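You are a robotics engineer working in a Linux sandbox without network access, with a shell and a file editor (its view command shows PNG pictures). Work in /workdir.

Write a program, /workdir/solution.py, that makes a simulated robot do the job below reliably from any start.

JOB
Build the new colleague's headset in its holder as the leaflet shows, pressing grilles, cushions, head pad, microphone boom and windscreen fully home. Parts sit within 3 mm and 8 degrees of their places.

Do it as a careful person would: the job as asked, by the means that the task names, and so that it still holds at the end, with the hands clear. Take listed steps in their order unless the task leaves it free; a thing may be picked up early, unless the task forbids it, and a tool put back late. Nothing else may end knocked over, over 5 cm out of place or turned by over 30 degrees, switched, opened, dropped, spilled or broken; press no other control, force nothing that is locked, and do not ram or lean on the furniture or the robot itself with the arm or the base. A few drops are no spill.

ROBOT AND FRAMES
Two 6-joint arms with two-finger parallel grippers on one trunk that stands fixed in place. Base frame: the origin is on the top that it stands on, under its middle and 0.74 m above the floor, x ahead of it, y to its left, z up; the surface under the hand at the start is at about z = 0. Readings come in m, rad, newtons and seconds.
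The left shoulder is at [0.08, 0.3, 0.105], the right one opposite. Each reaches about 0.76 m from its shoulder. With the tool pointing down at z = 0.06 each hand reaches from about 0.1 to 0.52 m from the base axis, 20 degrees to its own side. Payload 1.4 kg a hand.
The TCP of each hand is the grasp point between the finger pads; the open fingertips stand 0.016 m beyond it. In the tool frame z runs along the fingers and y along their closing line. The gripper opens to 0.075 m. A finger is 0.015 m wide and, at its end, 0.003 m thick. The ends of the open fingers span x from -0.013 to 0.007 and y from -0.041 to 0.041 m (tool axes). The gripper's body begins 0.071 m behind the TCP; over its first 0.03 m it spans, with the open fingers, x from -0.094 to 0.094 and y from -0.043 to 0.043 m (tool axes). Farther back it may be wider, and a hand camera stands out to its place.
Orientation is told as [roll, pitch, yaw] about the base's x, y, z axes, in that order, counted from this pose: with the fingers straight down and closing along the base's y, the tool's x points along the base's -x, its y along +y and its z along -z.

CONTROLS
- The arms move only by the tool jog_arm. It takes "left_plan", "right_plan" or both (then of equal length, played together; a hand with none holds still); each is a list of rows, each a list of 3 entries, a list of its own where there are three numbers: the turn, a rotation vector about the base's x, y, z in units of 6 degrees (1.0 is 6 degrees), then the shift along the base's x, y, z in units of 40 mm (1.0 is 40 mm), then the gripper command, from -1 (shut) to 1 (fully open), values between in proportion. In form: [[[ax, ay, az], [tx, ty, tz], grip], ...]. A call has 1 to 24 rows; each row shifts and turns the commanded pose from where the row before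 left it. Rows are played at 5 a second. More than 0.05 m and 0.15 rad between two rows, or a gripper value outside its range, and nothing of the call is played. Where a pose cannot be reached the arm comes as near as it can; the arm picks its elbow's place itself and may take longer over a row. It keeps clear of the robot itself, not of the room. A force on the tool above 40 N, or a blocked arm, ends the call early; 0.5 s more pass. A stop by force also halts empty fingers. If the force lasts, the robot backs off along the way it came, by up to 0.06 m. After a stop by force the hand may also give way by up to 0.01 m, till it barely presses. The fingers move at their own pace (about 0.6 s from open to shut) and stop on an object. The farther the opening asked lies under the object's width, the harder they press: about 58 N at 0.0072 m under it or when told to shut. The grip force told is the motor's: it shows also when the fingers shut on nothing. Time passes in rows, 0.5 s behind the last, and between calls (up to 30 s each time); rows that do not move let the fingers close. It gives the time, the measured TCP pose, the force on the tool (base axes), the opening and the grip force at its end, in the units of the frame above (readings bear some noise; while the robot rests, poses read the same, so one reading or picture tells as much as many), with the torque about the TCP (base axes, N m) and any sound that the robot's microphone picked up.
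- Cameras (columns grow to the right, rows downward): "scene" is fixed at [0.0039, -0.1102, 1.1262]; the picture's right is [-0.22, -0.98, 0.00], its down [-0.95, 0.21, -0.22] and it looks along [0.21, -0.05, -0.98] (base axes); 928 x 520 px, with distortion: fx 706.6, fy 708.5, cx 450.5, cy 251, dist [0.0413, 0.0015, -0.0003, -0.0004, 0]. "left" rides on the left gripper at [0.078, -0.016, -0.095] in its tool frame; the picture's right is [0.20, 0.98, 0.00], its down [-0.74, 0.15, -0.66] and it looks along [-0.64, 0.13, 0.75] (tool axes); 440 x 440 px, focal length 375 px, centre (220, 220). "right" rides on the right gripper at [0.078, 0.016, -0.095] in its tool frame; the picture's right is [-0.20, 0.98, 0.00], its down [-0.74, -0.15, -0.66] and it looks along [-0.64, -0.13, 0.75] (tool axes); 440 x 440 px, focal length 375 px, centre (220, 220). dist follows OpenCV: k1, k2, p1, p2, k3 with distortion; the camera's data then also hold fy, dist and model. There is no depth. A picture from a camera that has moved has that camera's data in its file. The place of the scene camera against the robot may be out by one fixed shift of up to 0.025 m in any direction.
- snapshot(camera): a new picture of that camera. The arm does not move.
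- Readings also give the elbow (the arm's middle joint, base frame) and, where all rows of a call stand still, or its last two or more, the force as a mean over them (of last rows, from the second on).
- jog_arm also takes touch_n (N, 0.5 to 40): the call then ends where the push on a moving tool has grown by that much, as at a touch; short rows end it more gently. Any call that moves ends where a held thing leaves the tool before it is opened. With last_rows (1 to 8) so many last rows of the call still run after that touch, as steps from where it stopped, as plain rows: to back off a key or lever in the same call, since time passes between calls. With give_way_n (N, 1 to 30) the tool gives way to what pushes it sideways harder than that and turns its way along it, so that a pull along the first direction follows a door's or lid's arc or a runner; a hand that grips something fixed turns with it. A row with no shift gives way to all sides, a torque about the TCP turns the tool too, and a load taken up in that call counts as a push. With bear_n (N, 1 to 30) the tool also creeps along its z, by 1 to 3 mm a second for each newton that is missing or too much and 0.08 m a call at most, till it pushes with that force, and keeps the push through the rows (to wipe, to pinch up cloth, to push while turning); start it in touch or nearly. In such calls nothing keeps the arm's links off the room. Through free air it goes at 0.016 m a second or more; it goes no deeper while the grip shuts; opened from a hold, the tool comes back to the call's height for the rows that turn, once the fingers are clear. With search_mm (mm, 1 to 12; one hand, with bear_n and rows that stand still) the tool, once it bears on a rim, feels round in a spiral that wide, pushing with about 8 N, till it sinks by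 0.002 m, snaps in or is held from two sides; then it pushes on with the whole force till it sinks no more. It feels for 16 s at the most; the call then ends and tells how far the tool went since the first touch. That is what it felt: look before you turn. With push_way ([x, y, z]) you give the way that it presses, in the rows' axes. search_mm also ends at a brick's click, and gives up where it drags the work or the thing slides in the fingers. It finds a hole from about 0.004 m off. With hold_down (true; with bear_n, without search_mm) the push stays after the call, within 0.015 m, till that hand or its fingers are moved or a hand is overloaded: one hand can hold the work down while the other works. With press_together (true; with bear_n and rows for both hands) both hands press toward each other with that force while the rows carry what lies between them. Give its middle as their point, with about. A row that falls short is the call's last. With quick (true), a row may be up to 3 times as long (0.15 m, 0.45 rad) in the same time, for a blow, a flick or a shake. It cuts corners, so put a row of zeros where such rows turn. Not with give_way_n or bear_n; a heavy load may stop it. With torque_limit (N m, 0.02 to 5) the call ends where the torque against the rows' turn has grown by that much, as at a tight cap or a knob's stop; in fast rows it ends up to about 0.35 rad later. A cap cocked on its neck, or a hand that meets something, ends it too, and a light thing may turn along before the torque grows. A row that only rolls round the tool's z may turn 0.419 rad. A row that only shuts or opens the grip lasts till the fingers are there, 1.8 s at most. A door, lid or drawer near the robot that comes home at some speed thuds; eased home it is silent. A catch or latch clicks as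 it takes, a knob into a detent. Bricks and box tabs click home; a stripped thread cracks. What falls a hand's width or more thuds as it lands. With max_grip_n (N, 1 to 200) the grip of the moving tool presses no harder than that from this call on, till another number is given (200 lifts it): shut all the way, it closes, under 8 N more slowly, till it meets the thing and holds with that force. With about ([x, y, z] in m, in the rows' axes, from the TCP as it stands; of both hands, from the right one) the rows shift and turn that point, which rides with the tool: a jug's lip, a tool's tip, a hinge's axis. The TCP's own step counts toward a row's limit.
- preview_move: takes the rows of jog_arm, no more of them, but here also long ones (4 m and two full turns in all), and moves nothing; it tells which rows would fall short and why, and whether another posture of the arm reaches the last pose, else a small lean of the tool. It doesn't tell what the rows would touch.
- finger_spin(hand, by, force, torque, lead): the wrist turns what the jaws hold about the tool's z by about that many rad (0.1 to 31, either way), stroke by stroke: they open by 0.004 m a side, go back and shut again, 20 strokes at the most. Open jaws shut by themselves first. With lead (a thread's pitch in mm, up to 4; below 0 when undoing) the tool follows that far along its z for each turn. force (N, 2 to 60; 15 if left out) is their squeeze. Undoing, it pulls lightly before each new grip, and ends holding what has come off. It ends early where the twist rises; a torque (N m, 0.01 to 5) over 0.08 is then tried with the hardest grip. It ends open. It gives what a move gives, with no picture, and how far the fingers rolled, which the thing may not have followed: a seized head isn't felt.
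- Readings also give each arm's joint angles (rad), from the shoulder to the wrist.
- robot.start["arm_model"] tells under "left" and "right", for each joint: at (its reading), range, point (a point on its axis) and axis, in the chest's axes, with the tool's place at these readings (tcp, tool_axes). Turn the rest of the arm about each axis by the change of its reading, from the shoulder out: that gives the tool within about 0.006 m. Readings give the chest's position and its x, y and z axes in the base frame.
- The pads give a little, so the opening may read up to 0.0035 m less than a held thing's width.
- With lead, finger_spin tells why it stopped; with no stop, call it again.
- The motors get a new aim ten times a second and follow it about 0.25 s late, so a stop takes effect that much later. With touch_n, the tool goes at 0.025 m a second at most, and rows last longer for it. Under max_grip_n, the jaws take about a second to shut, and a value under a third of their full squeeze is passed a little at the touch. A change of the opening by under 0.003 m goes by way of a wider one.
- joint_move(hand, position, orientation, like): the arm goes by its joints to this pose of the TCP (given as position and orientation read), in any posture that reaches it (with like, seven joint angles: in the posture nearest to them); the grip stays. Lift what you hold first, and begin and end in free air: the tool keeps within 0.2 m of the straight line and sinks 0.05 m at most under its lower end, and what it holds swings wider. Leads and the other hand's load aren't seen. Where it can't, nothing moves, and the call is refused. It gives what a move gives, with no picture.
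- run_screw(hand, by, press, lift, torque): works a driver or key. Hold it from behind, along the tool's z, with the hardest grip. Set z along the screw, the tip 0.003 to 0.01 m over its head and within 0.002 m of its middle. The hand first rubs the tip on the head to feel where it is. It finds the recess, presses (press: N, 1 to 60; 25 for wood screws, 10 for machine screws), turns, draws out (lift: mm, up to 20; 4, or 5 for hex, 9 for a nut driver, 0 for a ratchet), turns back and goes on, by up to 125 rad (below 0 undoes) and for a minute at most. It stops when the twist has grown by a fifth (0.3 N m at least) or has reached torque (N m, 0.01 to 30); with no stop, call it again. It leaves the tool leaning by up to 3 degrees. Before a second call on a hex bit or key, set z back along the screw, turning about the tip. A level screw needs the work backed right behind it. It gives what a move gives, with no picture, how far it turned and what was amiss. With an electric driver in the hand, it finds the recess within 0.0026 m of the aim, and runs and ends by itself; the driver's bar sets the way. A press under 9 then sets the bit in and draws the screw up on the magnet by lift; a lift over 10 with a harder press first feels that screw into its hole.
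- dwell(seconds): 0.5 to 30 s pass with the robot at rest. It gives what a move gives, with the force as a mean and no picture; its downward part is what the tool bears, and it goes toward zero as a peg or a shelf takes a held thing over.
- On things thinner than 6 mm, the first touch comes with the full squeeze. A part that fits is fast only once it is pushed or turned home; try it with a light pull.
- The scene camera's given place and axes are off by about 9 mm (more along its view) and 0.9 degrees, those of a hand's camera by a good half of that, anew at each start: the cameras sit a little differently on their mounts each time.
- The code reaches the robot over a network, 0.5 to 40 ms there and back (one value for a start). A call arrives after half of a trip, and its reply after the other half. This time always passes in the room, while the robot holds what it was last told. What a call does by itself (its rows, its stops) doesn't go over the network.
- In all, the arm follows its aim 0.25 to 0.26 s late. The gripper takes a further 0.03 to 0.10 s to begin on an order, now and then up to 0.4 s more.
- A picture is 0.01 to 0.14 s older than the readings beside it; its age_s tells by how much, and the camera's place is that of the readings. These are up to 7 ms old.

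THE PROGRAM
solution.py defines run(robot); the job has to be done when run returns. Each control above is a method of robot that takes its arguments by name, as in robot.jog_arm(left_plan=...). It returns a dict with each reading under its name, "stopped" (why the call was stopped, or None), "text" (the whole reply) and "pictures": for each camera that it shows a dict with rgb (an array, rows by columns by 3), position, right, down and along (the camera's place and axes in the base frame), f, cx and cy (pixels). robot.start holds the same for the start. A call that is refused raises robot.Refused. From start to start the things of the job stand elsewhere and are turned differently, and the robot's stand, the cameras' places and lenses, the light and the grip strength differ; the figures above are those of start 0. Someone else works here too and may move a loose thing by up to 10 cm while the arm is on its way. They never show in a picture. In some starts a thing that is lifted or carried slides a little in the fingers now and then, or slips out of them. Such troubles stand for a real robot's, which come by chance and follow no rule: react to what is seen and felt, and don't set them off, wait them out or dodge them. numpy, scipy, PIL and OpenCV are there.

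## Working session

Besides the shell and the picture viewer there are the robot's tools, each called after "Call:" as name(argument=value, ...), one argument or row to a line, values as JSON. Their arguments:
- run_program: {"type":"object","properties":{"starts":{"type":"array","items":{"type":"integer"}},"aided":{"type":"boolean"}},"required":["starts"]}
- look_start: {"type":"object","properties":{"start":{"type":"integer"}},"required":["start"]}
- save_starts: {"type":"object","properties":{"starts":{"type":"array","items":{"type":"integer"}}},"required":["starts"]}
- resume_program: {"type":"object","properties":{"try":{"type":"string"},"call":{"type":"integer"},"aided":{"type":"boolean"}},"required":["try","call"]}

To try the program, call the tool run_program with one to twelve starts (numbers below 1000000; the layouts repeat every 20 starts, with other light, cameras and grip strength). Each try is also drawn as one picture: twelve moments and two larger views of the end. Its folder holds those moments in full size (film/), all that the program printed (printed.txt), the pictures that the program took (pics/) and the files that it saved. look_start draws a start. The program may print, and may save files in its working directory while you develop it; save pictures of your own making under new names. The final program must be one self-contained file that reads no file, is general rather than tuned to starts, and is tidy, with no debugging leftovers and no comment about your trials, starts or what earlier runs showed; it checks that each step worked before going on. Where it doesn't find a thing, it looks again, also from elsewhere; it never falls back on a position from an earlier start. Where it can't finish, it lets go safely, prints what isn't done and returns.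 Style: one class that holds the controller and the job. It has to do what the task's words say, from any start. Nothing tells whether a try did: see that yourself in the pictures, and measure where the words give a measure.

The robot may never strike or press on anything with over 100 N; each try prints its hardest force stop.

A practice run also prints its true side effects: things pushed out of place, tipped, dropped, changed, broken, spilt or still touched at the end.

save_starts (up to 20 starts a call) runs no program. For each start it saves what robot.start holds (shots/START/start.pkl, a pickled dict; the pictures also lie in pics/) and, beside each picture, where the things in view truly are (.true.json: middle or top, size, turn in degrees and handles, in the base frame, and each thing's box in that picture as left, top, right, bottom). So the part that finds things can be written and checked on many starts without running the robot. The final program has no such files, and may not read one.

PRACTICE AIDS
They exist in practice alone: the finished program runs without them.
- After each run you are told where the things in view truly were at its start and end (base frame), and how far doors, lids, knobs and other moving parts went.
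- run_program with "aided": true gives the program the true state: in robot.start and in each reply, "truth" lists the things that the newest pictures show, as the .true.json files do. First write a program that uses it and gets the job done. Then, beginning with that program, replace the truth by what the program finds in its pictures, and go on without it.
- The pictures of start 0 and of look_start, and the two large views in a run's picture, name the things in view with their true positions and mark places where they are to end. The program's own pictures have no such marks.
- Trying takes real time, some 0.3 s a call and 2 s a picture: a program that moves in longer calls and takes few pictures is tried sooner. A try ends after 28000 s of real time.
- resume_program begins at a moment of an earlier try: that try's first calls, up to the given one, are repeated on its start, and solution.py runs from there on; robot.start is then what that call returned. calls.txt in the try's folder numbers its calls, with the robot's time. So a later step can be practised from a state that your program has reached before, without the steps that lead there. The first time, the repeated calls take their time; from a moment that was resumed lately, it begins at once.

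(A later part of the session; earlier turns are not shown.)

```bash
cd /workdir && cat src/3_pictures.py src/4_control.py
```

```text
# ---------------------------------------------------------------- pictures

def view_of(picture):
    axes = Rotation.from_matrix(np.c_[picture["right"], picture["down"], picture["along"]]).as_matrix()
    rgb = picture["rgb"].astype(np.float32)
    return Record(rgb=rgb, f=np.array([picture["f"], picture.get("fy", picture["f"])]),
                  centre=np.array([picture["cx"], picture["cy"]]) - 0.5, k=picture.get("dist", [0])[0],
                  camera=pose(picture["position"], axes), hidden=np.zeros(rgb.shape[:2], bool), colours=None)


def pixels(view, points):
    """Pixels of points given in the camera's frame."""
    u = points[..., :2] / np.maximum(points[..., 2:], 0.01)
    return u * (1 + view.k * np.minimum((u * u).sum(-1, keepdims=True), 1)) * view.f + view.centre


def grown(mask, by):
    return cv2.dilate(mask.astype(np.uint8), np.ones((2 * by + 1,) * 2, np.uint8)) > 0


def paint(view, shape, T):
    """Per pixel the highest layer of a shape that stands at T in the camera's frame."""
    image = np.zeros(view.hidden.shape, np.uint8)
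    for p in sorted(shape, key=lambda p: p.layer):
        seen = carry(T, p.points)
        if seen[:, 2].max() > 0.01:
            uv = np.clip(pixels(view, seen), -3000, 3000)
            cv2.fillConvexPoly(image, cv2.convexHull(np.int32(np.round(uv * 16))), int(p.layer), shift=4)
    return image


def colours(view):
    """Masks of the colours in a picture, judged against the bluish table around each pixel."""
    if view.colours is None:
        r, g, b = np.log(cv2.GaussianBlur(view.rgb, (0, 0), 0.7) + 6).transpose(2, 0, 1)
        mix = np.dstack([r - b, g - (r + b) / 2, (r + g + b) / 3])
        some = mix[::4, ::4][mix[::4, ::4, 2] >= min(3.9, mix[::4, ::4, 2].max())]
        table = np.median(some[some[:, 0] <= np.percentile(some[:, 0], 15)], 0)
        small = cv2.resize(mix - table, None, fx=0.25, fy=0.25, interpolation=cv2.INTER_AREA).astype(np.float32)
        around = np.zeros_like(small)
        for tolerance in (0.12, 0.07, 0.07, 0.07):
            weight = (abs(small - around) < (tolerance, 0.07, 0.7)).all(2).astype(np.float32)
            near, far = ([cv2.GaussianBlur(v, (0, 0), blur) for v in (small * weight[..., None], weight)] for blur in (4, 15))
            around = (near[0] + 0.05 * far[0]) / (near[1] + 0.05 * far[1] + 1e-5)[..., None]
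        warm, green, light = (mix - table - cv2.resize(around, mix.shape[1::-1])).transpose(2, 0, 1)
        masks = {"table": (abs(warm) < 0.11) & (abs(green) < 0.08) & (light > -0.7),
                 "green": green > 0.15, "blue": warm < -0.2, "dark": light < -0.4,
                 "orange": (warm > 0.65) & (green > -0.12 - 0.1 * warm), "red": (warm > 0.5) & (green < -0.12 - 0.1 * warm),
                 "grey": (warm > 0.11) & (warm < 0.55) & (abs(green) < 0.12) & (abs(light + 0.1) < 0.5),
                 "pale": (warm > 0.15) & (warm < 0.75) & (abs(green) < 0.12) & (light > -0.55)}
        masks["thing"] = ~masks["table"]
        view.colours = {**masks, **{"not " + k: ~v for k, v in masks.items()},
                        **{"near " + k: grown(masks[k], 1) for k in ("dark", "thing")}}
    return view.colours


def shows(view, colour, points):
    """For points in the base frame: 1 where the picture has this colour, 0 where not, NaN where it can't tell."""
    seen = (points - view.camera[:3, 3]) @ view.camera[:3, :3]
    uv = np.round(pixels(view, seen)).astype(int)
    u, v = np.moveaxis(np.clip(uv, 0, np.array(view.hidden.shape[::-1]) - 1), -1, 0)
    blind = (u != uv[..., 0]) | (v != uv[..., 1]) | (seen[..., 2] < 0.03) | view.hidden[v, u]
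    return np.where(blind, np.nan, colours(view)[colour][v, u])


def match(view, marks, places, least, unseen=0.5):
    """How well a picture shows marks at places (rows of x, y, z, yaw); what falls under least gets 0."""
    score, live = np.ones(len(places)), np.arange(len(places))
    for colour, points in marks:
        x, y, z, yaw = places[live].T[..., None]
        c, s, (px, py, pz) = np.cos(yaw), np.sin(yaw), points.T * MM
        seen = shows(view, colour, np.stack([x + c * px - s * py, y + s * px + c * py, z + pz], -1))
        share = np.nan_to_num(seen, nan=unseen).mean(1)
        score[live] *= np.nan_to_num(seen, nan=0.85).mean(1) ** 2 if colour == "table" else share
        live = live[score[live] >= least]
    return score * (score >= least)


def peaks(places, score, radius):
    """The separate best places, each as the mean of the nearly as good ones around it, with its score."""
    places, score, found = places[score > 0], score[score > 0], []
    while len(score):
        best = score.argmax()
        off = places - places[best]
        off[:, 3] = (off[:, 3] + np.pi) % (2 * np.pi) - np.pi
        near = np.hypot(*off[:, :2].T) < radius
        x, y, z, yaw = places[best] + off[near & (score > 0.9 * score[best]) & (abs(off[:, 3]) < 0.4)].mean(0)
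        found.append((flat(x, y, yaw, z), score[best]))
        places, score = places[~near], score[~near]
    return found


def spot(view, marks, cells, yaws, least, z=0.0):
    """The poses where a picture shows these marks. The first mark is looked for over the given cells."""
    colour, points = marks[0]
    key = points.mean(0) * MM
    cells = cells[shows(view, "thing" if len(yaws) == 1 else colour, cells + (z + key[2]) * UP + (
        points[0] * MM - key) * (len(yaws) == 1)) == 1]
    places = (cells[:, None] - carry(spun(2, yaws), [key * (1, 1, 0)])[:, 0] + z * UP).reshape(-1, 3)
    places = np.c_[places, np.tile(yaws, len(cells))]
    return peaks(places, match(view, marks, places, least), 0.035)


def spot_parts(view, kind, cells, least):
    long = kind.size[0] > 2 * kind.size[1]
    if long:
        cells = cells[np.nansum(shows(view, "table", cells[:, None] + ring(32, count=4) * MM), 1) >= 2]
    return spot(view, kind.marks, cells, kind.yaws if long else np.zeros(1), least, kind.rest)


# ---------------------------------------------------------------- fitting outlines

def outline(view, shape, T):
    """Visible points on the outlines of a shape at T in the camera's frame, with their outward normals."""
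    eye = inverse(T)[:3, 3]
    shape = [p for p in shape if p.facing is None or
             np.dot(p.facing[0], eye - p.points[0]) > p.facing[1] * np.linalg.norm(eye - p.points[0])]
    found = [np.zeros((0, 9))]
    for p in shape:
        seen = carry(T, p.points)
        if p.tone is None or seen[:, 2].min() < 0.015:
            continue
        uv = pixels(view, seen)
        a = cv2.convexHull(uv.astype(np.float32), returnPoints=False).ravel()
        b = np.roll(a, -1)
        run = uv[b] - uv[a]
        length = np.hypot(*run.T) + 1e-9
        ends = np.cumsum(length)
        s = np.arange(1.5, min(ends[-1], 4000), 3)
        k = np.searchsorted(ends, s)
        t = 1 - (ends[k] - s) / length[k]
        t = (t * seen[a[k], 2] / (t * seen[a[k], 2] + (1 - t) * seen[b[k], 2]))[:, None]
        found.append(np.c_[p.points[a[k]] * (1 - t) + p.points[b[k]] * t, run[k, ::-1] * (1, -1) / length[k, None],
                           np.tile((*TONES[p.tone], p.layer), (len(k), 1))])
    found = np.vstack(found)
    uv = pixels(view, carry(T, found[:, :3]))
    inside = ((uv > 4) & (uv < np.array(view.hidden.shape[::-1]) - 5)).all(1)
    found, uv, layers = found[inside], uv[inside], paint(view, shape, T)
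    inner, outer = (tuple(np.int32(np.round(uv + side * found[:, 3:5])).T[::-1]) for side in (-1, 2))
    found = found[(layers[inner] <= found[:, 8]) & (layers[outer] < found[:, 8]) & ~view.hidden[inner]]
    return Record(points=found[:, :3], normal=found[:, 3:5], tone=found[:, 5:8])


def nearest_edges(view, uv, edge, width):
    """For each outline point the offset along its normal to the likeliest edge in the picture, and its worth."""
    reach = int(np.clip(2.5 * width, 3, 30))
    s = np.arange(-2 * reach - 5, 2 * reach + 6) / 2
    across = (uv[:, None] + s[None, :, None] * edge.normal[:, None]).astype(np.float32)
    along = (edge.normal[:, None, ::-1] * (1, -1)).astype(np.float32)
    colour = sum(cv2.remap(view.rgb, across + k * along, None, cv2.INTER_LINEAR, borderMode=cv2.BORDER_REPLICATE)
                 for k in (-1, 0, 1)) / 3
    tone = np.einsum("nsc,nc->ns", np.log(colour + 10), edge.tone)
    gate = np.where(edge.tone.any(1)[:, None], np.clip((tone[:, :-10] - tone[:, 10:]) / 0.2, 0, 1), 0.7)
    level = (colour[:, :-10] + colour[:, 10:]).mean(2) / 2 + 25
    slope, s = np.linalg.norm(colour[:, 6:-4] - colour[:, 4:-6], axis=2) / level, s[6:-6]
    left, mid, right = slope[:, :-2], slope[:, 1:-1], slope[:, 2:]
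    worth = (mid >= left) * (mid > right) * gate[:, 1:-1] * mid ** 2 / (mid ** 2 + 0.12 ** 2)
    best = (worth * np.sqrt(mid) * np.exp(-0.5 * (s / width) ** 2)).argmax(1)
    left, mid, right, worth = (v[np.arange(len(best)), best] for v in (left, mid, right, worth))
    return s[best] + np.clip(0.25 * (right - left) / np.maximum(2 * mid - left - right, 1e-6), -.5, .5), worth


def fit(view, shape, guess, prior, start, widths):
    """Fits a shape's outline to a picture, in the camera's frame. prior is the covariance of a nudge of guess,
    widths are the rounds' search widths in pixels. Gives the pose, what the picture tells of it and the
    share of the outline that lies on edges."""
    T, stiffness = start, np.linalg.inv(prior)
    for width in widths:
        edge = outline(view, shape, T)
        if len(edge.points) < 12:
            return Record(pose=T, information=np.zeros((6, 6)), support=0.0, count=0, surprise=0.0)
        lever = edge.points @ T[:3, :3].T
        seen = lever + T[:3, 3]
        across = edge.normal * view.f / seen[:, 2:]
        pull = np.c_[across, -(across * seen[:, :2]).sum(1) / seen[:, 2]]
        J = np.c_[pull, np.cross(lever, pull)]
        offset, worth = nearest_edges(view, pixels(view, seen), edge, width)
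        away, step = step_between(guess, T), np.zeros(6)
        for scale in (width, 0.7 * width, 0.5 * width):
            weight = worth / (1 + ((offset - J @ step) / scale) ** 2) ** 2 / (2 + width ** 2)
            information = J.T @ (J * weight[:, None])
            step = np.linalg.solve(information + stiffness, J.T @ (weight * offset) - stiffness @ away)
        T = nudge(T, step)
    hit = worth * np.exp(-0.5 * ((offset - J @ step) / 0.8) ** 2)
    return Record(pose=T, information=information, support=hit.mean(), count=len(hit),
                  surprise=(away + step) @ stiffness @ (away + step))


def edge_doubt(view, shape, T):
    """The covariance that edges lying a little off give to the fitted pose of a shape near T."""
    points = carry(T, np.vstack([p.points for p in shape]))
    ray, radius = points.mean(0), np.linalg.norm(np.ptp(points, axis=0)) / 3
    share = 0.3 * np.linalg.norm(ray) / view.f[0] / radius
    return spread(0.00015, share) + np.outer(*[np.r_[ray * share, 0, 0, 0]] * 2)


def best_fit(view, shape, guess, prior, starts, first_width):
    """The best fit from several starting poses."""
    widths = np.geomspace(max(first_width, 2), 1.3, 3 + int(first_width / 3))
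    found = max((fit(view, shape, guess, prior, start, widths) for start in starts), key=lambda f: f.support)
    return fit(view, shape, guess, prior, found.pose, (1.2, 1.2))


def free_fit(view, shape, T, doubt, first_width):
    """Fits a shape near T in the base frame, where the covariance doubt is given too."""
    back = inverse(view.camera)
    axes = np.kron(np.eye(2), back[:3, :3])
    return best_fit(view, shape, back @ T, axes @ doubt @ axes.T, [back @ T], first_width)


def laid_flat(view, T, height):
    """A pose in the camera's frame as the level pose at this height that looks the same."""
    T, eye = view.camera @ T, view.camera[:3, 3]
    return flat(*(eye + (T[:3, 3] - eye) * (height - eye[2]) / (T[2, 3] - eye[2]))[:2], heading(T), height)


def fit_part(view, kind, T):
    """Fits a part that was spotted at T, whichever way it is turned. Its score also asks for table around it."""
    width = 0.004 * view.f[0] / distance(view.camera, T)
    turns = [0] if kind.size[0] > 2 * kind.size[1] else kind.yaws
    found = max((free_fit(view, kind.shape, T @ spun(2, yaw), spread((0.006, 0.006, 0.004), (0.03, 0.03, 0.3)), width)
                 for yaw in turns), key=lambda f: f.support)
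    body = paint(view, kind.shape, found.pose) > 0
    around = grown(body, 4) & ~grown(body, 2) & ~view.hidden
    found.score = found.support * colours(view)["table"][around].sum() / (around.sum() + 1) * found.count / (found.count + 20)
    found.shown = np.isfinite(shows(view, "table", carry(view.camera @ found.pose, part_balls(kind)[:, :3]))).mean()
    found.shown *= (body & ~view.hidden).sum() / (body.sum() + 1)
    return found


# ---------------------------------------------------------------- the controller and the job

OPEN = 0.075
FRICTION = np.array([5, 10, 9, 6, 6, 7]) * 1e-3  # rad by which each joint trails its aim
STIFFNESS = np.array([80, 80, 80, 10, 10, 10])  # N m per rad
JOINT_SETS = np.arange(1, 64)[:, None] >> np.arange(6) & 1
PARKED = np.array([-1.0, -0.45, 1.9, 1.25, np.pi / 2, 0])

# The estimate holds for each arm its joints' offsets, their sag per metre of lever, their wander from posture to
# posture, their backlash since the last move and a nudge of its camera; then nudges of the holder and the part at hand.
OFFSET, SAG, WANDER, BACKLASH, MOUNT = np.arange(30).reshape(5, 6)
HOLDER, PART = 60 + np.arange(12).reshape(2, 6)
ARM_DOUBT = np.r_[[25] * 6, [0, 20, 20, 50, 50, 50], [2.5] * 6, [2.5, 1, 1, 1.3, 1.5, 1.5], [5] * 3, [10] * 3] * 1e-3

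AROUND = np.r_[[(0, 0, 0)], ring(3.5, count=6)] * MM

CELL = 0.004
TABLE_GRID = (260, 420)
TABLE = box(*[(np.arange(count) - first) * CELL for count, first in zip(TABLE_GRID, (40, 210))], (0,))


class HeadsetBuilder:
    """Finds the holder and the parts, calibrates the arms by what their cameras see, and builds the headset."""

    def __init__(self, robot):
        self.robot, self.reading = robot, robot.start
        self.arms = [self.new_arm("left", -1, 0), self.new_arm("right", 1, 30)]
        self.x = np.zeros(72)
        self.P = np.diag(np.r_[ARM_DOUBT, ARM_DOUBT, np.zeros(12)] ** 2)
        self.holder_anchor = self.part_anchor = self.leaflet = self.builder = None
        self.loose, self.mounted, self.snapped = [], [], False
        self.bare, self.searched = np.zeros(len(TABLE), bool), np.zeros(len(TABLE), bool)
        self.random = np.random.default_rng(0)

    def new_arm(self, name, side, first):
        eye = Rotation.from_matrix([[-0.2018 * side, -0.7395, -0.6422], [0.9794, -0.1524 * side, -0.1323 * side],
                                    [0, -0.6557, 0.755]]).as_matrix()
        arm = Record(name=name, side=side, first=first, eye=pose((0.078, 0.016 * side, -0.095), eye), grip=OPEN,
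                     model=arm_model(self.reading["arm_model"][name], self.reading["chest position"]),
                     held=None, calibrated=False, lag=0.7 * FRICTION)
< truncated 20 characters >.parked = self.joints(arm), arm_balls(arm.model, side, PARKED)
        return arm

    # ------------------------------------------------------------ where things are

    def joints(self, arm):
        return np.array(self.reading[arm.name + "_joint angles"])[JOINTS]

    def width(self, arm):
        return self.reading[arm.name + "_gripper_width"]

    def holds(self, arm, kind):
        return -0.007 < self.width(arm) - kind.width < 0.003

    def other(self, arm):
        return self.arms[arm is self.arms[0]]

    def bend(self, arm, q, x):
        """By how much the joints truly stand beyond their readings."""
        own = x[..., arm.first:]
        lever = forward(arm.model, q).jacobian[..., 2, :]
        return own[..., OFFSET] + own[..., WANDER] + own[..., BACKLASH] + own[..., SAG] * lever

    def tool(self, arm, x=None):
        q = self.joints(arm)
        read = pose(self.reading[arm.name + "_position"],
                    Rotation.from_euler("xyz", self.reading[arm.name + "_orientation"]).as_matrix()) @ DOWN
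        bent = q + self.bend(arm, q, self.x if x is None else x)
        return nudge(read, step_between(forward(arm.model, q).tool, forward(arm.model, bent).tool))

    def eye(self, arm, x):
        return nudge(arm.eye, x[..., arm.first + MOUNT])

    def camera(self, arm, x):
        return self.tool(arm, x) @ self.eye(arm, x)

    def holder(self, x=None):
        return nudge(self.holder_anchor, (self.x if x is None else x)[..., HOLDER])

    def part(self, x=None):
        """The pose of the part at hand: in the tool's frame while it is held, else in the base frame."""
        return nudge(self.part_anchor, (self.x if x is None else x)[..., PART])

    def solve(self, arm, T):
        """The joint readings that truly put the tool at T, and their room to the limits."""
        q, room = backward(arm.model, T, self.x[arm.first + OFFSET])
        return q + self.x[arm.first + OFFSET] - self.bend(arm, q, self.x), room

    def forget(self, states, doubt):
        self.x[states], self.P[states], self.P[:, states] = 0, 0, 0
        self.P[np.ix_(states, states)] = doubt

    def loosen(self, states, doubt):
        self.P[np.ix_(states, states)] += doubt

    def expect(self, pose_of, blur):
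        """A pose that follows from the estimate, how it changes with it, and its covariance with blur added."""
        poses = pose_of(self.x + 1e-5 * np.eye(len(self.x) + 1, len(self.x), -1))
        slope = step_between(poses[0], poses[1:]).T / 1e-5
        return Record(pose=poses[0], slope=slope, doubt=slope @ self.P @ slope.T + blur)

    def learn(self, view, shape, seen_as, least, starts=None, first_width=4.0):
        """Fits a shape that should stand at seen_as(x) in the camera's frame, and corrects the estimate by it."""
        blur = edge_doubt(view, shape, seen_as(self.x))
        expected = self.expect(seen_as, blur)
        found = best_fit(view, shape, expected.pose, expected.doubt, [expected.pose] if starts is None else starts, first_width)
        if found.support < least:
            return False
        before = self.x.copy()
        for _ in range(2):
            gain = self.P @ expected.slope.T @ np.linalg.inv(expected.doubt)
            self.x = before + gain @ (step_between(expected.pose, found.pose) + expected.slope @ (self.x - before))
            doubt, expected = expected.doubt, self.expect(seen_as, blur)
        self.P -= gain @ (doubt - np.linalg.inv(np.linalg.inv(doubt) + found.information)) @ gain.T
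        return True

    # ------------------------------------------------------------ keeping clear

    def solids(self, without=None, frame=True):
        """What the arms must not meet. Without frame, the headset's frame is left out."""
        found = [solid(pose(), (0.11, 0.11, 0.16), 0.055), solid(pose((-0.04, 0, 0.3)), (0.14, 0.07, 0.5))]
        found += [solid(pose((*arm.model.point[0, :2], 0)), (0.08, 0.205, 0.006)) for arm in self.arms]
        found += [part_solid(p.kind, p.pose) for p in self.loose if p is not without and p.sure]
        if self.holder_anchor is not None:
            H = self.holder()
            found.append(solid(H @ pose((0.0668, 0, 0)), (0.205, 0.2, 0.06)))
            found += [solid(H @ pose((0.066, y, 0)), (0.03, 0.05, 0.016)) for y in (-0.1, 0.1)]
            found += [part_solid(s.kind, H @ s.seat) for s in self.mounted]
            if frame:
                found += [solid(H @ pose((0.063, 0, 0.041)), (0.185, 0.166, 0.022), 0.03),
                          solid(H @ pose((-0.036, CUP * MM, 0.037)), (0.022, 0.015, 0.014))]
            if self.leaflet is not None:
                found.append(solid(H @ self.leaflet @ LEAFLET_FACE @ pose((0.08, 0, 0.14)), (0.17, 0.44, 0.34)))
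        return found

    def clearance(self, arm, q, opening, solids, floor, load=None):
        """For rows of joint readings, with the other arm parked: the least room (m) around the arm, its fingers
        and their load, and the height of the fingers and the load over the floor."""
        state = forward(arm.model, q + self.bend(arm, q, self.x))
        fingers, body = hand_balls(arm.side, opening)
        fingers = fingers if load is None else np.r_[fingers, load]
        hand = np.r_[fingers, body]
        centres, (links, link_radii) = carry(state.tool, hand[:, :3]), link_balls(state.points)
        own = np.linalg.norm(centres[:, :, None] - links[:, None, :6], axis=-1) - hand[:, 3:] - link_radii[:6]
        centres, radii = np.concatenate([centres, links[:, 5:]], 1), np.r_[hand[:, 3], link_radii[5:]]
        heights = centres[..., 2] - radii
        radii[len(fingers):] += 0.008
        others, other_radii = self.other(arm).parked
        apart = np.linalg.norm(centres[:, len(fingers):, None] - others, axis=-1) - radii[len(fingers):, None] - other_radii
        room = np.min([(gaps(solids, centres) - radii).min(1), own.min((1, 2)), apart.min((1, 2)) - 0.01,
                       heights[:, len(fingers):].min(1) - 0.015], 0)
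        return room, heights[:, :len(fingers)].min(1) - floor

    def load(self, arm):
        if arm.held is not None:
            balls = part_balls(arm.held)
            return np.c_[carry(self.part(), balls[:, :3]), balls[:, 3]]

    def rate(self, arm, T, opening, solids, floor=0.001, load=None):
        """The cost of tool poses: low where joints and hand have room, infinite where they can't be taken."""
        q, play = self.solve(arm, T.reshape(-1, 4, 4))
        cost, ok = np.full(len(q), np.inf), play > 0.04
        if ok.any():
            room, height = self.clearance(arm, q[ok], opening, solids, floor, load)
            crowded = np.clip(1 - room / 0.012, 0, 1) ** 2 + 0.5 * np.clip(1 - play[ok] / 0.2, 0, 1) ** 2
            cost[ok] = np.where((room > 0) & (height > 0), crowded, np.inf)
        return cost.reshape(T.shape[:-2])

    def effort(self, arm, T):
        return np.linalg.norm((self.solve(arm, T)[0] - self.joints(arm)) * (1, 1, 1, 0.6, 0.6, 0.4), axis=-1)

    def route(self, arm, goal):
        """Joint postures that lead to a goal with room all the way, or None."""
        ends = np.array([self.joints(arm), goal])
        tools = forward(arm.model, ends).tool
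        lifted, play = backward(arm.model, np.vstack([shifted(tools, z * UP) for z in (0.02, 0.045, 0.08, 0.13)]))
        share = self.random.uniform(-0.1, 1.1, (30, 1))
        vias = np.tile(PARKED, (30, 1)) + self.random.normal(0, 0.25, (30, 6))
        vias[:, [0, 5]] = (ends[0] * (1 - share) + ends[1] * share)[:, [0, 5]]
        nodes = np.vstack([ends, lifted[play > 0.02], np.clip(vias, *(arm.model.limits + (0.05, -0.05)).T)])
        lengths = np.linalg.norm((nodes[:, None] - nodes) * (1, 1, 1, 0.6, 0.6, 0.4), axis=-1) + 0.02
        solids, load, opening = self.solids(), self.load(arm), max(self.width(arm), arm.grip)

        def margin(q):
            return np.minimum(*self.clearance(arm, q, opening, solids, 0.02, load))

        def blocked(a, b):
            q = np.linspace(nodes[a], nodes[b], 2 + int(lengths[a, b] / 0.03))
            allowed = at_ends - 0.002 + 0.2 * distance(forward(arm.model, q).tool[:, None], tools)
            return (margin(q) < np.minimum(allowed.min(1), 0.012)).any()

        at_ends = margin(ends)
        while True:
            total, toward = dijkstra(lengths, indices=1, return_predecessors=True)
            if not np.isfinite(total[0]):
                return None
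            path = [0]
            while path[-1] != 1:
                path.append(toward[path[-1]])
            cut = [(a, b) for a, b in zip(path, path[1:]) if blocked(a, b)]
            if not cut:
                return nodes[path]
            for a, b in cut:
                lengths[a, b] = lengths[b, a] = np.inf

    # ------------------------------------------------------------ moving

    def play(self, arm, aims, touching=False, **options):
        """Leads the aims of an arm's joints through these values, a row each. False if it was stopped.
        Raises InterruptedError if the held part leaves the fingers."""
        path = forward(arm.model, np.vstack([arm.aim, aims])).tool
        rows, before, whole = [], self.joints(arm), True
        for s in step_between(path[:-1], path[1:]):
            count = 1 + int(max(np.linalg.norm(s[:3]) / 0.045, np.linalg.norm(s[3:]) / 0.14))
            rows += [[list(s[3:] / count / (6 * DEG)), list(s[:3] / count / 0.04), 2 * arm.grip / OPEN - 1]] * count
        while rows and whole:
            self.reading = self.robot.jog_arm(**{arm.name + "_plan": rows[:24]}, **options)
            whole = not self.reading["stopped"] and not any("out of reach" in key for key in self.reading)
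            self.snapped |= "snap" in self.reading.get("heard", "")
            rows = rows[24:]
        q = self.joints(arm)
        arm.aim = np.array(aims[-1]) if whole else q
        if not touching and (abs(arm.aim - q) < 4 * FRICTION).all():
            arm.aim = q + np.clip(arm.aim - q, -1.5 * FRICTION, 1.5 * FRICTION)
        kept, wander = np.exp(-np.linalg.norm(q - before) / 1.5), arm.first + WANDER
        self.x[wander] *= kept
        self.P[wander] *= kept
        self.P[:, wander] *= kept
        self.P[wander, wander] += (1 - kept ** 2) * ARM_DOUBT[WANDER] ** 2
        self.forget(arm.first + BACKLASH, np.diag(ARM_DOUBT[BACKLASH] ** 2))
        if arm.held is not None and (not self.holds(arm, arm.held) or "left the tool" in str(self.reading["stopped"])):
            raise InterruptedError(arm)
        return whole

    def follow(self, arm, postures, speed=1.0):
        """Moves smoothly through joint postures."""
        q = np.vstack([np.linspace(a, b, 30) for a, b in zip(postures, postures[1:])])
        tools = forward(arm.model, q).tool
        steps = step_between(tools[:-1], tools[1:])
        rows = np.r_[0, np.cumsum(np.max([np.linalg.norm(steps[:, :3], axis=1) / 0.028, np.linalg.norm(steps[:, 3:], axis=1) / 0.09,
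                                          abs(np.diff(q, axis=0)).max(1) / 0.1], 0))] / speed
        t = np.linspace(0, 1, 3 + int(rows[-1]))[1:]
        aims = np.stack([np.interp(rows[-1] * t * t * (3 - 2 * t), rows, angles) for angles in q.T], -1)
        aims += FRICTION * np.clip((postures[-1] - postures[-2]) / 0.01, -1, 1)
        return self.play(arm, np.r_[aims, aims[-1:]])

    def travel(self, arm, T):
        """Takes the tool to T by a clear way, with the other arm out of the way. False if there is none."""
        self.park(self.other(arm))
        goal, play = self.solve(arm, T)
        postures = self.route(arm, goal) if play > 0 else None
        return postures is not None and self.follow(arm, postures, 1.0 if arm.held is None else 0.7)

    def park(self, arm):
        if abs(self.joints(arm) - PARKED).max() > 0.1:
            postures = self.route(arm, PARKED)
            if postures is None or not self.follow(arm, postures):
                raise RuntimeError(f"the {arm.name} arm finds no clear way back")

    def missing(self, arm, T):
        """The joint steps that bring the tool from where it is to T."""
        return self.solve(arm, T)[0] - self.solve(arm, self.tool(arm))[0]

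    def steer(self, arm, T, pace=0.012):
        """A short, straight move to T, pace metres a row, that makes up for the joints' friction."""
        q, need = self.joints(arm), self.missing(arm, T)
        way = np.sign(need) * (abs(need) > 0.002)
        end = np.where(way == 0, arm.aim, way * np.maximum(way * (q + need) + FRICTION, way * (arm.aim + 0.7 * need)))
        count = 1 + int(max(distance(self.tool(arm), T) / pace, abs(need).max() / 0.07))
        return self.play(arm, end - np.r_[np.linspace(1, 0, count + 1)[1:], 0][:, None] * need * abs(way))

    def trim(self, arm, T, point, way, across, along):
        """Moves those joints that best bring a point of the tool to where it is at T. A joint that sticks can't
        make small steps, so it backs away and comes anew. True if the point lies within the tolerances already."""
        q, now = self.joints(arm), self.tool(arm)
        J = forward(arm.model, q).jacobian
        J[:3] += np.cross(J[3:], now[:3, :3] @ point, axis=0)
        scale = np.diag([1 / across] * 3 + [1 / 0.025] * 3)
        scale[:3, :3] += np.outer(way, way) * (1 / along - 1 / across)
        error = scale @ step_between(now @ pose(point), T @ pose(point))
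        if np.linalg.norm(error) < 1:
            return True
        A = scale @ J * JOINT_SETS[:, None]
        steps = np.linalg.solve(A.mT @ A + 400 * np.eye(6), A.mT @ error[:, None])
        best = (((error[:, None] - A @ steps) ** 2).sum((1, 2)) + ((0.002 * A) ** 2).sum((1, 2))).argmin()
        moved, side = JOINT_SETS[best], np.where(way @ J[:3] < -0.03, -1, 1)
        end = np.where(moved, q + steps[best, :, 0] + side * arm.lag, arm.aim)
        back = end - moved * side * (2 * FRICTION + 0.008)
        if self.play(arm, [back, back, back, end, end], touching=True):
            arm.lag += 0.4 * moved * np.clip(side * (end - self.joints(arm)) - arm.lag, -0.008, 0.008)
        return False

    def set_grip(self, arm, opening, **options):
        arm.grip = float(np.clip(opening, 0, OPEN))
        self.play(arm, [arm.aim] * 3, touching=True, **options)

    def press(self, arm, T, point, force):
        """Moves toward T and lets a point of the tool push with this force against what holds it back."""
        q, need, lever = self.joints(arm), self.missing(arm, T), self.tool(arm)[:3, :3] @ point
        need = need + forward(arm.model, q).jacobian.T @ np.r_[force, np.cross(lever, force)] / STIFFNESS
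        end = np.where(abs(need) > 0.003, q + need + np.sign(need) * FRICTION, arm.aim)
        rows = 3 + int(abs(end - arm.aim).max() / 0.02)
        return self.play(arm, np.r_[np.linspace(arm.aim, end, rows)[1:], [end]], touching=True)

    def relax(self, arm):
        """Takes the push off the tool."""
        self.play(arm, np.linspace(arm.aim, self.joints(arm), 4)[1:], touching=True)
```

```bash
cd /workdir && cat src/5_seeing.py src/9_run.py; cat shim.py devrun.py tr.sh
```

```text
    # ------------------------------------------------------------ seeing

    def look(self, arm):
        """A picture from a hand, with its own fingers blanked out."""
        view = view_of(self.robot.snapshot(camera=arm.name)["pictures"][arm.name])
        self.blank_fingers(arm, view)
        return view

    def blank_fingers(self, arm, view):
        view.camera = self.camera(arm, self.x)
        view.hidden = grown(paint(view, finger_shape(self.width(arm)), inverse(self.eye(arm, self.x))), 3)

    def look_at(self, arm, point, span, yaws=None):
        """Points a hand's camera at a point from about this far, as steeply as it can. None if it can't."""
        yaws = np.radians(ANY_TURN[::2]) if yaws is None else yaws
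        R = (spun(2, yaws)[:, None] @ spun(1, np.radians([20, 0, -20, -40, -60])) @ DOWN).reshape(-1, 1, 4, 4)
        spans, ray = span * np.array([0.8, 1, 1.3, 1.7, 2.2]), np.array([0, -0.17, 0.985])
        T = pose(point) @ R @ pose(-carry(arm.eye, np.outer(spans, ray)))
        slant = 1 + (T @ arm.eye)[..., 2, :3] @ ray
        cost = (self.rate(arm, T, OPEN, self.solids(), 0.04, self.load(arm)) + 3 * slant + 2 * abs(np.log(spans / span))
                + 0.1 * self.effort(arm, T))
        for best in np.argsort(cost, None)[:4]:
            if np.isfinite(cost.flat[best]) and self.travel(arm, T.reshape(-1, 4, 4)[best]):
                return self.look(arm)

    def blank_known(self, view, arm=None):
        """The view with the robot, the holder and the leaflet blanked out too."""
        back, H = inverse(view.camera), self.holder()
        shape = PLATE_SHAPE + self.assembly() + ([] if self.leaflet is None else placed(LEAFLET_SHAPE, self.leaflet))
        known = paint(view, shape + [piece(lathe([(50, 0), (50, 60)]) + carry(inverse(H), [(0, 0, 0)]) / MM, None, 1)], back @ H)
        for other in self.arms:
            q = self.joints(other)
            centres, radii = arm_balls(other.model, other.side, q + self.bend(other, q, self.x))
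            for centre, radius in list(zip(carry(back, centres), radii))[:7 if other is arm else None]:
                if centre[2] > 0.06:
                    u, v = np.clip(pixels(view, centre), -3000, 3000)
                    cv2.circle(known, (int(u), int(v)), int(0.8 * radius * view.f[0] / centre[2]), 1, -1)
        return Record(**{**vars(view), "hidden": view.hidden | (known > 0)})

    def assembly(self):
        """The shape of the headset as far as it is built."""
        shape = frame_shape()
        for side in (-1, 1):
            inside = [s for s in self.mounted if np.allclose(s.seat[:2, 3], (0, side * CUP * MM))]
            shape += cup_shape(side, len(inside) + bool(inside))
            shape += placed(inside[-1].kind.shape, inside[-1].seat, 8) if inside else []
        for s in self.mounted:
            shape += placed(s.kind.shape, s.seat, 8) if s.seat[0, 3] else []
        return shape

    def spot_holder(self, view, cells, yaws):
        """The holder's pose in the camera's frame if a picture shows it, else None."""
        for T, _ in spot(view, HOLDER_MARKS, cells, yaws, 0.05)[:5]:
            width = 0.012 * view.f[0] / distance(view.camera, T)
            found = free_fit(view, PLATE_SHAPE + self.assembly(), T, spread((0.02, 0.02, 0.015), (0.04, 0.04, 0.1)), width)
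            if found.support > 0.4 and found.count > 100:
                return found.pose

    def see_holder(self, arm, view):
        """Corrects the estimate by the headset in a hand's picture, looking farther around where it doesn't fit."""
        def seen_as(x):
            return inverse(self.camera(arm, x)) @ self.holder(x)

        shape = self.assembly()
        seen = self.learn(view, shape, seen_as, 0.5)
        if not seen:
            self.loosen(HOLDER, spread((0.001, 0.001, 0), (0, 0, 0.008)))
            seen = self.learn(view, shape, seen_as, 0.35, shifted(seen_as(self.x), AROUND), 5)
        if not seen and arm.held is None:
            around = carry(self.holder(), box(np.arange(0.01, 0.17, 0.005), np.arange(-0.08, 0.08, 0.005), (0,)))
            start = self.spot_holder(view, around, heading(self.holder()) + np.radians(np.arange(-16, 17, 4)))
            seen = start is not None and self.learn(view, shape, seen_as, 0.35, [start])
        view.camera = self.camera(arm, self.x)
        return seen

    def see_fingers(self, arm, view):
        """Finds where the camera sits on the hand by the fingers' outlines, and blanks them out anew."""
        ends = Record(**{**vars(view), "hidden": np.indices(view.hidden.shape)[0] >= 340})
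        tips = inverse(self.eye(arm, self.x)) @ pose(box(*[(-0.006, 0, 0.006)] * 3))
        seen = self.learn(ends, finger_shape(self.width(arm)), lambda x: inverse(self.eye(arm, x)), 0.45, tips, 8)
        self.blank_fingers(arm, view)
        return seen

    def calibrate(self, arm):
        """Learns an arm's errors from its fingers and from the holder, seen from several sides."""
        arm.calibrated = True
        radial = np.arctan2(*(self.holder()[:2, 3] - arm.model.point[0, :2])[::-1])
        seen = np.zeros(2, int)
        for x, span, roll, arm.grip in ((0.05, 0.27, 0, OPEN), (0.03, 0.2, -70, 0.02), (0.03, 0.2, 70, 0.045), (0.01, 0.15, 0, OPEN)):
            view = self.look_at(arm, carry(self.holder(), [(x, 0, 0.04)])[0], span, radial + np.radians([-20, 0, 20]) + roll * DEG)
            if view is not None:
                seen += self.see_fingers(arm, view), (found := self.see_holder(arm, view))
                if found:
                    self.survey(view, arm)
        return (seen >= (1, 2)).all()

    def see_leaflet(self, view):
        """Finds the leaflet behind the holder, in the holder's frame."""
        H = self.holder()
        yaws = heading(H) + np.radians(np.arange(-15, 16, 3))
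        cells = carry(H, box(np.arange(0.17, 0.33, 0.008), np.arange(-0.3, 0.3, 0.01), (0,)))
        places = np.c_[np.repeat(cells, len(yaws), 0), np.tile(yaws, len(cells))]
        fits = [free_fit(view, LEAFLET_SHAPE, T, spread((0.03, 0.03, 0.002), (0.01, 0.02, 0.1)), 10)
                for T, _ in peaks(places, match(view, LEAFLET_MARKS, places, 0.02, 0.85), 0.035)[:8]]
        best = max(fits, key=lambda f: f.support, default=None)
        if best is not None and best.support > 0.3:
            self.leaflet = inverse(H) @ laid_flat(view, best.pose, 0)

    def survey(self, view, arm=None):
        """Notes the loose parts and the bare table that a picture shows. What a hand's camera shows is
        checked by its outline; what the scene camera shows stays a hint."""
        colours(view)
        view = self.blank_known(view, arm)
        table = shows(view, "table", TABLE)
        seen = ~np.isnan(table) & (np.linalg.norm(TABLE - view.camera[:3, 3], axis=1) < (0.55 if arm else 1.8))
        self.bare |= seen & (table == 1)
        self.searched |= seen & bool(arm)
        found = []
        for kind in self.wanted():
            for T, score in spot_parts(view, kind, TABLE[seen], 0.15 if arm else 0.4)[:4]:
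                if arm is None:
                    found.append(Record(kind=kind, pose=T, score=score, sure=False))
                elif (fitted := fit_part(view, kind, T)).score * fitted.shown > 0.2:
                    found.append(Record(kind=kind, pose=laid_flat(view, fitted.pose, kind.rest), score=fitted.score,
                                        sure=fitted.score > 0.35 and fitted.shown > 0.6))
        self.loose = [p for p in self.loose if not (shows(view, "table", carry(p.pose, ring(8, 2) * MM)) == 1).all()]
        kept = []
        for p in sorted(sorted(found, key=lambda p: -p.score) + self.loose, key=lambda p: not p.sure):
            if not any(distance(p.pose, o.pose) < 0.022 and (o.sure or o.kind is p.kind) for o in kept):
                kept.append(p)
        self.loose = kept

    def wanted(self):
        return [kind for kind in KINDS if any(s.kind is kind for s in STEPS[len(self.mounted):])]

    def get_bearings(self):
        """Draws the arms back, finds the holder and the leaflet, and calibrates the arm that is to build."""
        for arm in self.arms:
            q = self.joints(arm)
            self.follow(arm, [q, q + 0.4 * np.eye(6)[0] * PARKED, PARKED])
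        scene = view_of(self.robot.snapshot(camera="scene")["pictures"]["scene"])
        seen = self.spot_holder(scene, box(np.arange(0.1, 0.65, 0.006), np.arange(-0.5, 0.5, 0.006), (0,)),
                                np.radians(np.arange(-90, 91, 5)))
        if seen is None:
            raise RuntimeError("the holder wasn't found")
        self.holder_anchor = laid_flat(scene, seen, 0)
        self.forget(HOLDER, spread((0.025, 0.025, 0.0002), (0.0005, 0.0005, 0.04)))
        self.see_leaflet(scene)
        self.builder = min(self.arms, key=lambda arm: np.linalg.norm(arm.model.point[0] - self.holder()[:3, 3]))
        if not self.calibrate(self.builder):
            raise RuntimeError("the hand's camera doesn't find the holder")
        scene.camera = self.holder() @ inverse(seen)
        self.survey(scene)


def run(robot):
    HeadsetBuilder(robot).build()
import sys; sys.path.insert(0,'/workdir')
from devrun import *
def job(b):
    b.build()
def run(robot): go(robot,job)
"""Dev shim: records every call for offline replay, logs fits."""
import sys,pickle,shutil,os,time,traceback; sys.path.insert(0,'/workdir')
import numpy as np
np.set_printoptions(precision=3,suppress=True,linewidth=200)
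class Recorder:
    def __init__(s,robot):
        s.r=robot; s.start=robot.start; s.Refused=robot.Refused; s.calls=[]; shutil.copy('/workdir/headset.py','headset_used.py')
    def __getattr__(s,name):
        def call(**kw):
            r=getattr(s.r,name)(**kw)
            s.calls.append((name,kw,{k:({c:{a:b for a,b in p.items() if a!='rgb'} for c,p in v.items()} if k=='pictures' else v) for k,v in r.items() if k!='text' or r.get('stopped')}))
            return r
        return call
    def save(s): pickle.dump((s.start,s.calls),open('calls.pkl','wb'))
def piclist(folder,calls):
    import glob
    f=sorted((p for p in glob.glob(folder+'/pics/*.png') if not os.path.basename(p).startswith('000')),key=lambda p:int(os.path.basename(p).split('_')[0]))
    k=[i+1 for i,c in enumerate(calls) if c[0]=='snapshot']
    return dict(zip(k,f[-len(k):] if len(f)>len(k) else f))
class Replay:
    Refused=type('Refused',(Exception,),{})
    def __init__(s,folder):
        s.folder=folder; s.start,s.all=pickle.load(open(folder+'/calls.pkl','rb')); s.calls=[]; s.pics=piclist(folder,s.all)
    def __getattr__(s,name):
        import cv2
        def call(**kw):
            if len(s.calls)>=len(s.all): raise SystemExit
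            n,k,r=s.all[len(s.calls)]; s.calls.append((n,k,r))
            if n!=name: print('DIVERGED at',len(s.calls),n,name); raise SystemExit
            r=dict(r); r['pictures']={c:{**p,'rgb':cv2.imread(s.pics[len(s.calls)])[...,::-1].copy()} for c,p in r.get('pictures',{}).items()}
            return r
        return call
def traced(H,robot,out):
    """Subclass of the builder that writes what it does to out."""
    B=H.HeadsetBuilder; last={}
    def log(*a): print(f'[{len(robot.calls)}]',*a,file=out,flush=True)
    if not hasattr(H,'_bf'): H._bf=H.best_fit
    def bf(*a): last['f']=H._bf(*a); last['a']=a; return last['f']
    H.best_fit=bf
    class T(B):
        def learn(s,view,shape,seen_as,least,*a,**k):
            ok=B.learn(s,view,shape,seen_as,least,*a,**k); f=last['f']; d=H.step_between(last['a'][2],f.pose)*1000
            log('  learn',sys._getframe(1).f_code.co_name,'ok' if ok else 'NO','sup %.2f n %d surp %.0f'%(f.support,f.count,f.surprise),d.round(1))
            if hasattr(T,'hook'): T.hook(s,view,shape,f,ok,sys._getframe(1).f_code.co_name)
            return ok
        def play(s,arm,aims,*a,**k):
            try: ok=B.play(s,arm,aims,*a,**k)
            except InterruptedError:
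                log('  DROP',arm.held.name,s.reading['stopped'],'w %.1f'%(s.width(arm)*1000),(s.tool(arm)@s.part())[:3,3],'inH',(H.inverse(s.holder())@s.tool(arm)@s.part())[:3,3],s.reading.get('heard','')); raise
            if not ok: log('  PLAY CUT',s.reading['stopped'],[(k,v) for k,v in s.reading.items() if 'reach' in k])
            return ok
        def press(s,arm,T,point,force):
            r=B.press(s,arm,T,point,force); log('  press %.0f'%np.linalg.norm(force),'F',np.round(s.reading[arm.name+'_ft_force'],1),s.reading.get('heard','')); return r
        def see_work(s,arm):
            r=B.see_work(s,arm); st=H.STEPS[len(s.mounted)]
            if arm.held is not None:
                e=H.step_between(st.seat@st.kind.spins,H.inverse(s.holder())@s.tool(arm)@s.part()); e=e[np.linalg.norm(e[:,3:],axis=1).argmin()]
                log('  work',r,(e*1000).round(1),'w %.1f'%(s.width(arm)*1000))
            return r
        def mount(s,arm,step):
            if 'calls.pkl' not in os.listdir('.') and os.path.basename(os.getcwd())!='tmp': dump(s,'s%d_%d'%(len(s.mounted),len(robot.calls)),False)
            return T._mount(s,arm,step)
    def wrap(name):
        f=getattr(B,name)
        def g(s,*a,**k):
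            d=' '.join(getattr(getattr(v,'kind',v),'name','') for v in a if not isinstance(v,(np.ndarray,list))); log('>',name,d); r=f(s,*a,**k)
            if isinstance(r,(bool,np.bool_,float,str)) or r is None: log('<',name,r)
            return r
        setattr(T,'_mount' if name=='mount' else name,g)
    for n in TRACE:
        if hasattr(B,n): wrap(n)
    T.log=staticmethod(log); T.last=last
    return T
TRACE='calibrate glance search pick drag put_down mount line_up push_home check follow_drop rummage flip carry_out'.split()
def go(robot,job,**more):
    import headset as H
    R=Recorder(robot); T=traced(H,R,open('trace.txt','w')); t=time.process_time()
    try: job(T(R))
    except RuntimeError as e: print('ERR',e)
    finally: R.save(); print('cpu %.0f'%(time.process_time()-t))

def dump(b,name,say=True):
    """Saves the builder's state for resume_program (call number = len(calls)+base)."""
    import headset as H
    class P(pickle.Pickler):
        def persistent_id(s,o):
            for i,k in enumerate(H.KINDS):
                if o is k: return ('k',i)
            for i,k in enumerate(H.STEPS):
                if o is k: return ('s',i)
    P(open(name+'.state','wb')).dump({k:v for k,v in vars(b).items() if k!='robot'}); b.log('STATE',name)
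    if say: print('state',name,'at call',len(b.robot.calls))
def restore(b,path):
    import headset as H
    class U(pickle.Unpickler):
        def persistent_load(s,p): return (H.KINDS if p[0]=='k' else H.STEPS)[p[1]]
    vars(b).update(U(open(path,'rb')).load())
def truth(b,name,near=None):
    """True place of the named thing in the newest pictures of an aided run."""
    for n,k,r in b.robot.calls[::-1]:
        if n=='snapshot' and 'truth' in r:
            t=[t for t in r['truth'] if t['name']==name]
            return t
#!/bin/sh
# tr.sh RUN first last : compact trace
awk -v a=${2:-0} -v z=${3:-99999} '{n=substr($1,2)+0} n>=a&&n<=z' runs/$1/trace.txt | grep -v "learn see_held ok\|learn see_holder ok\|< glance\|< search\|> search\|STATE\|> line_up\|> push_home\|< line_up True\|> check" | sed 's/  */ /g; s/hand out of reach, approached as far as the arm can//' | cut -c1-150 | awk '/> glance/{g=g" "$1; next} {if(g!=""){print "glance" g; g=""} print} END{if(g!="")print "glance" g}'
```

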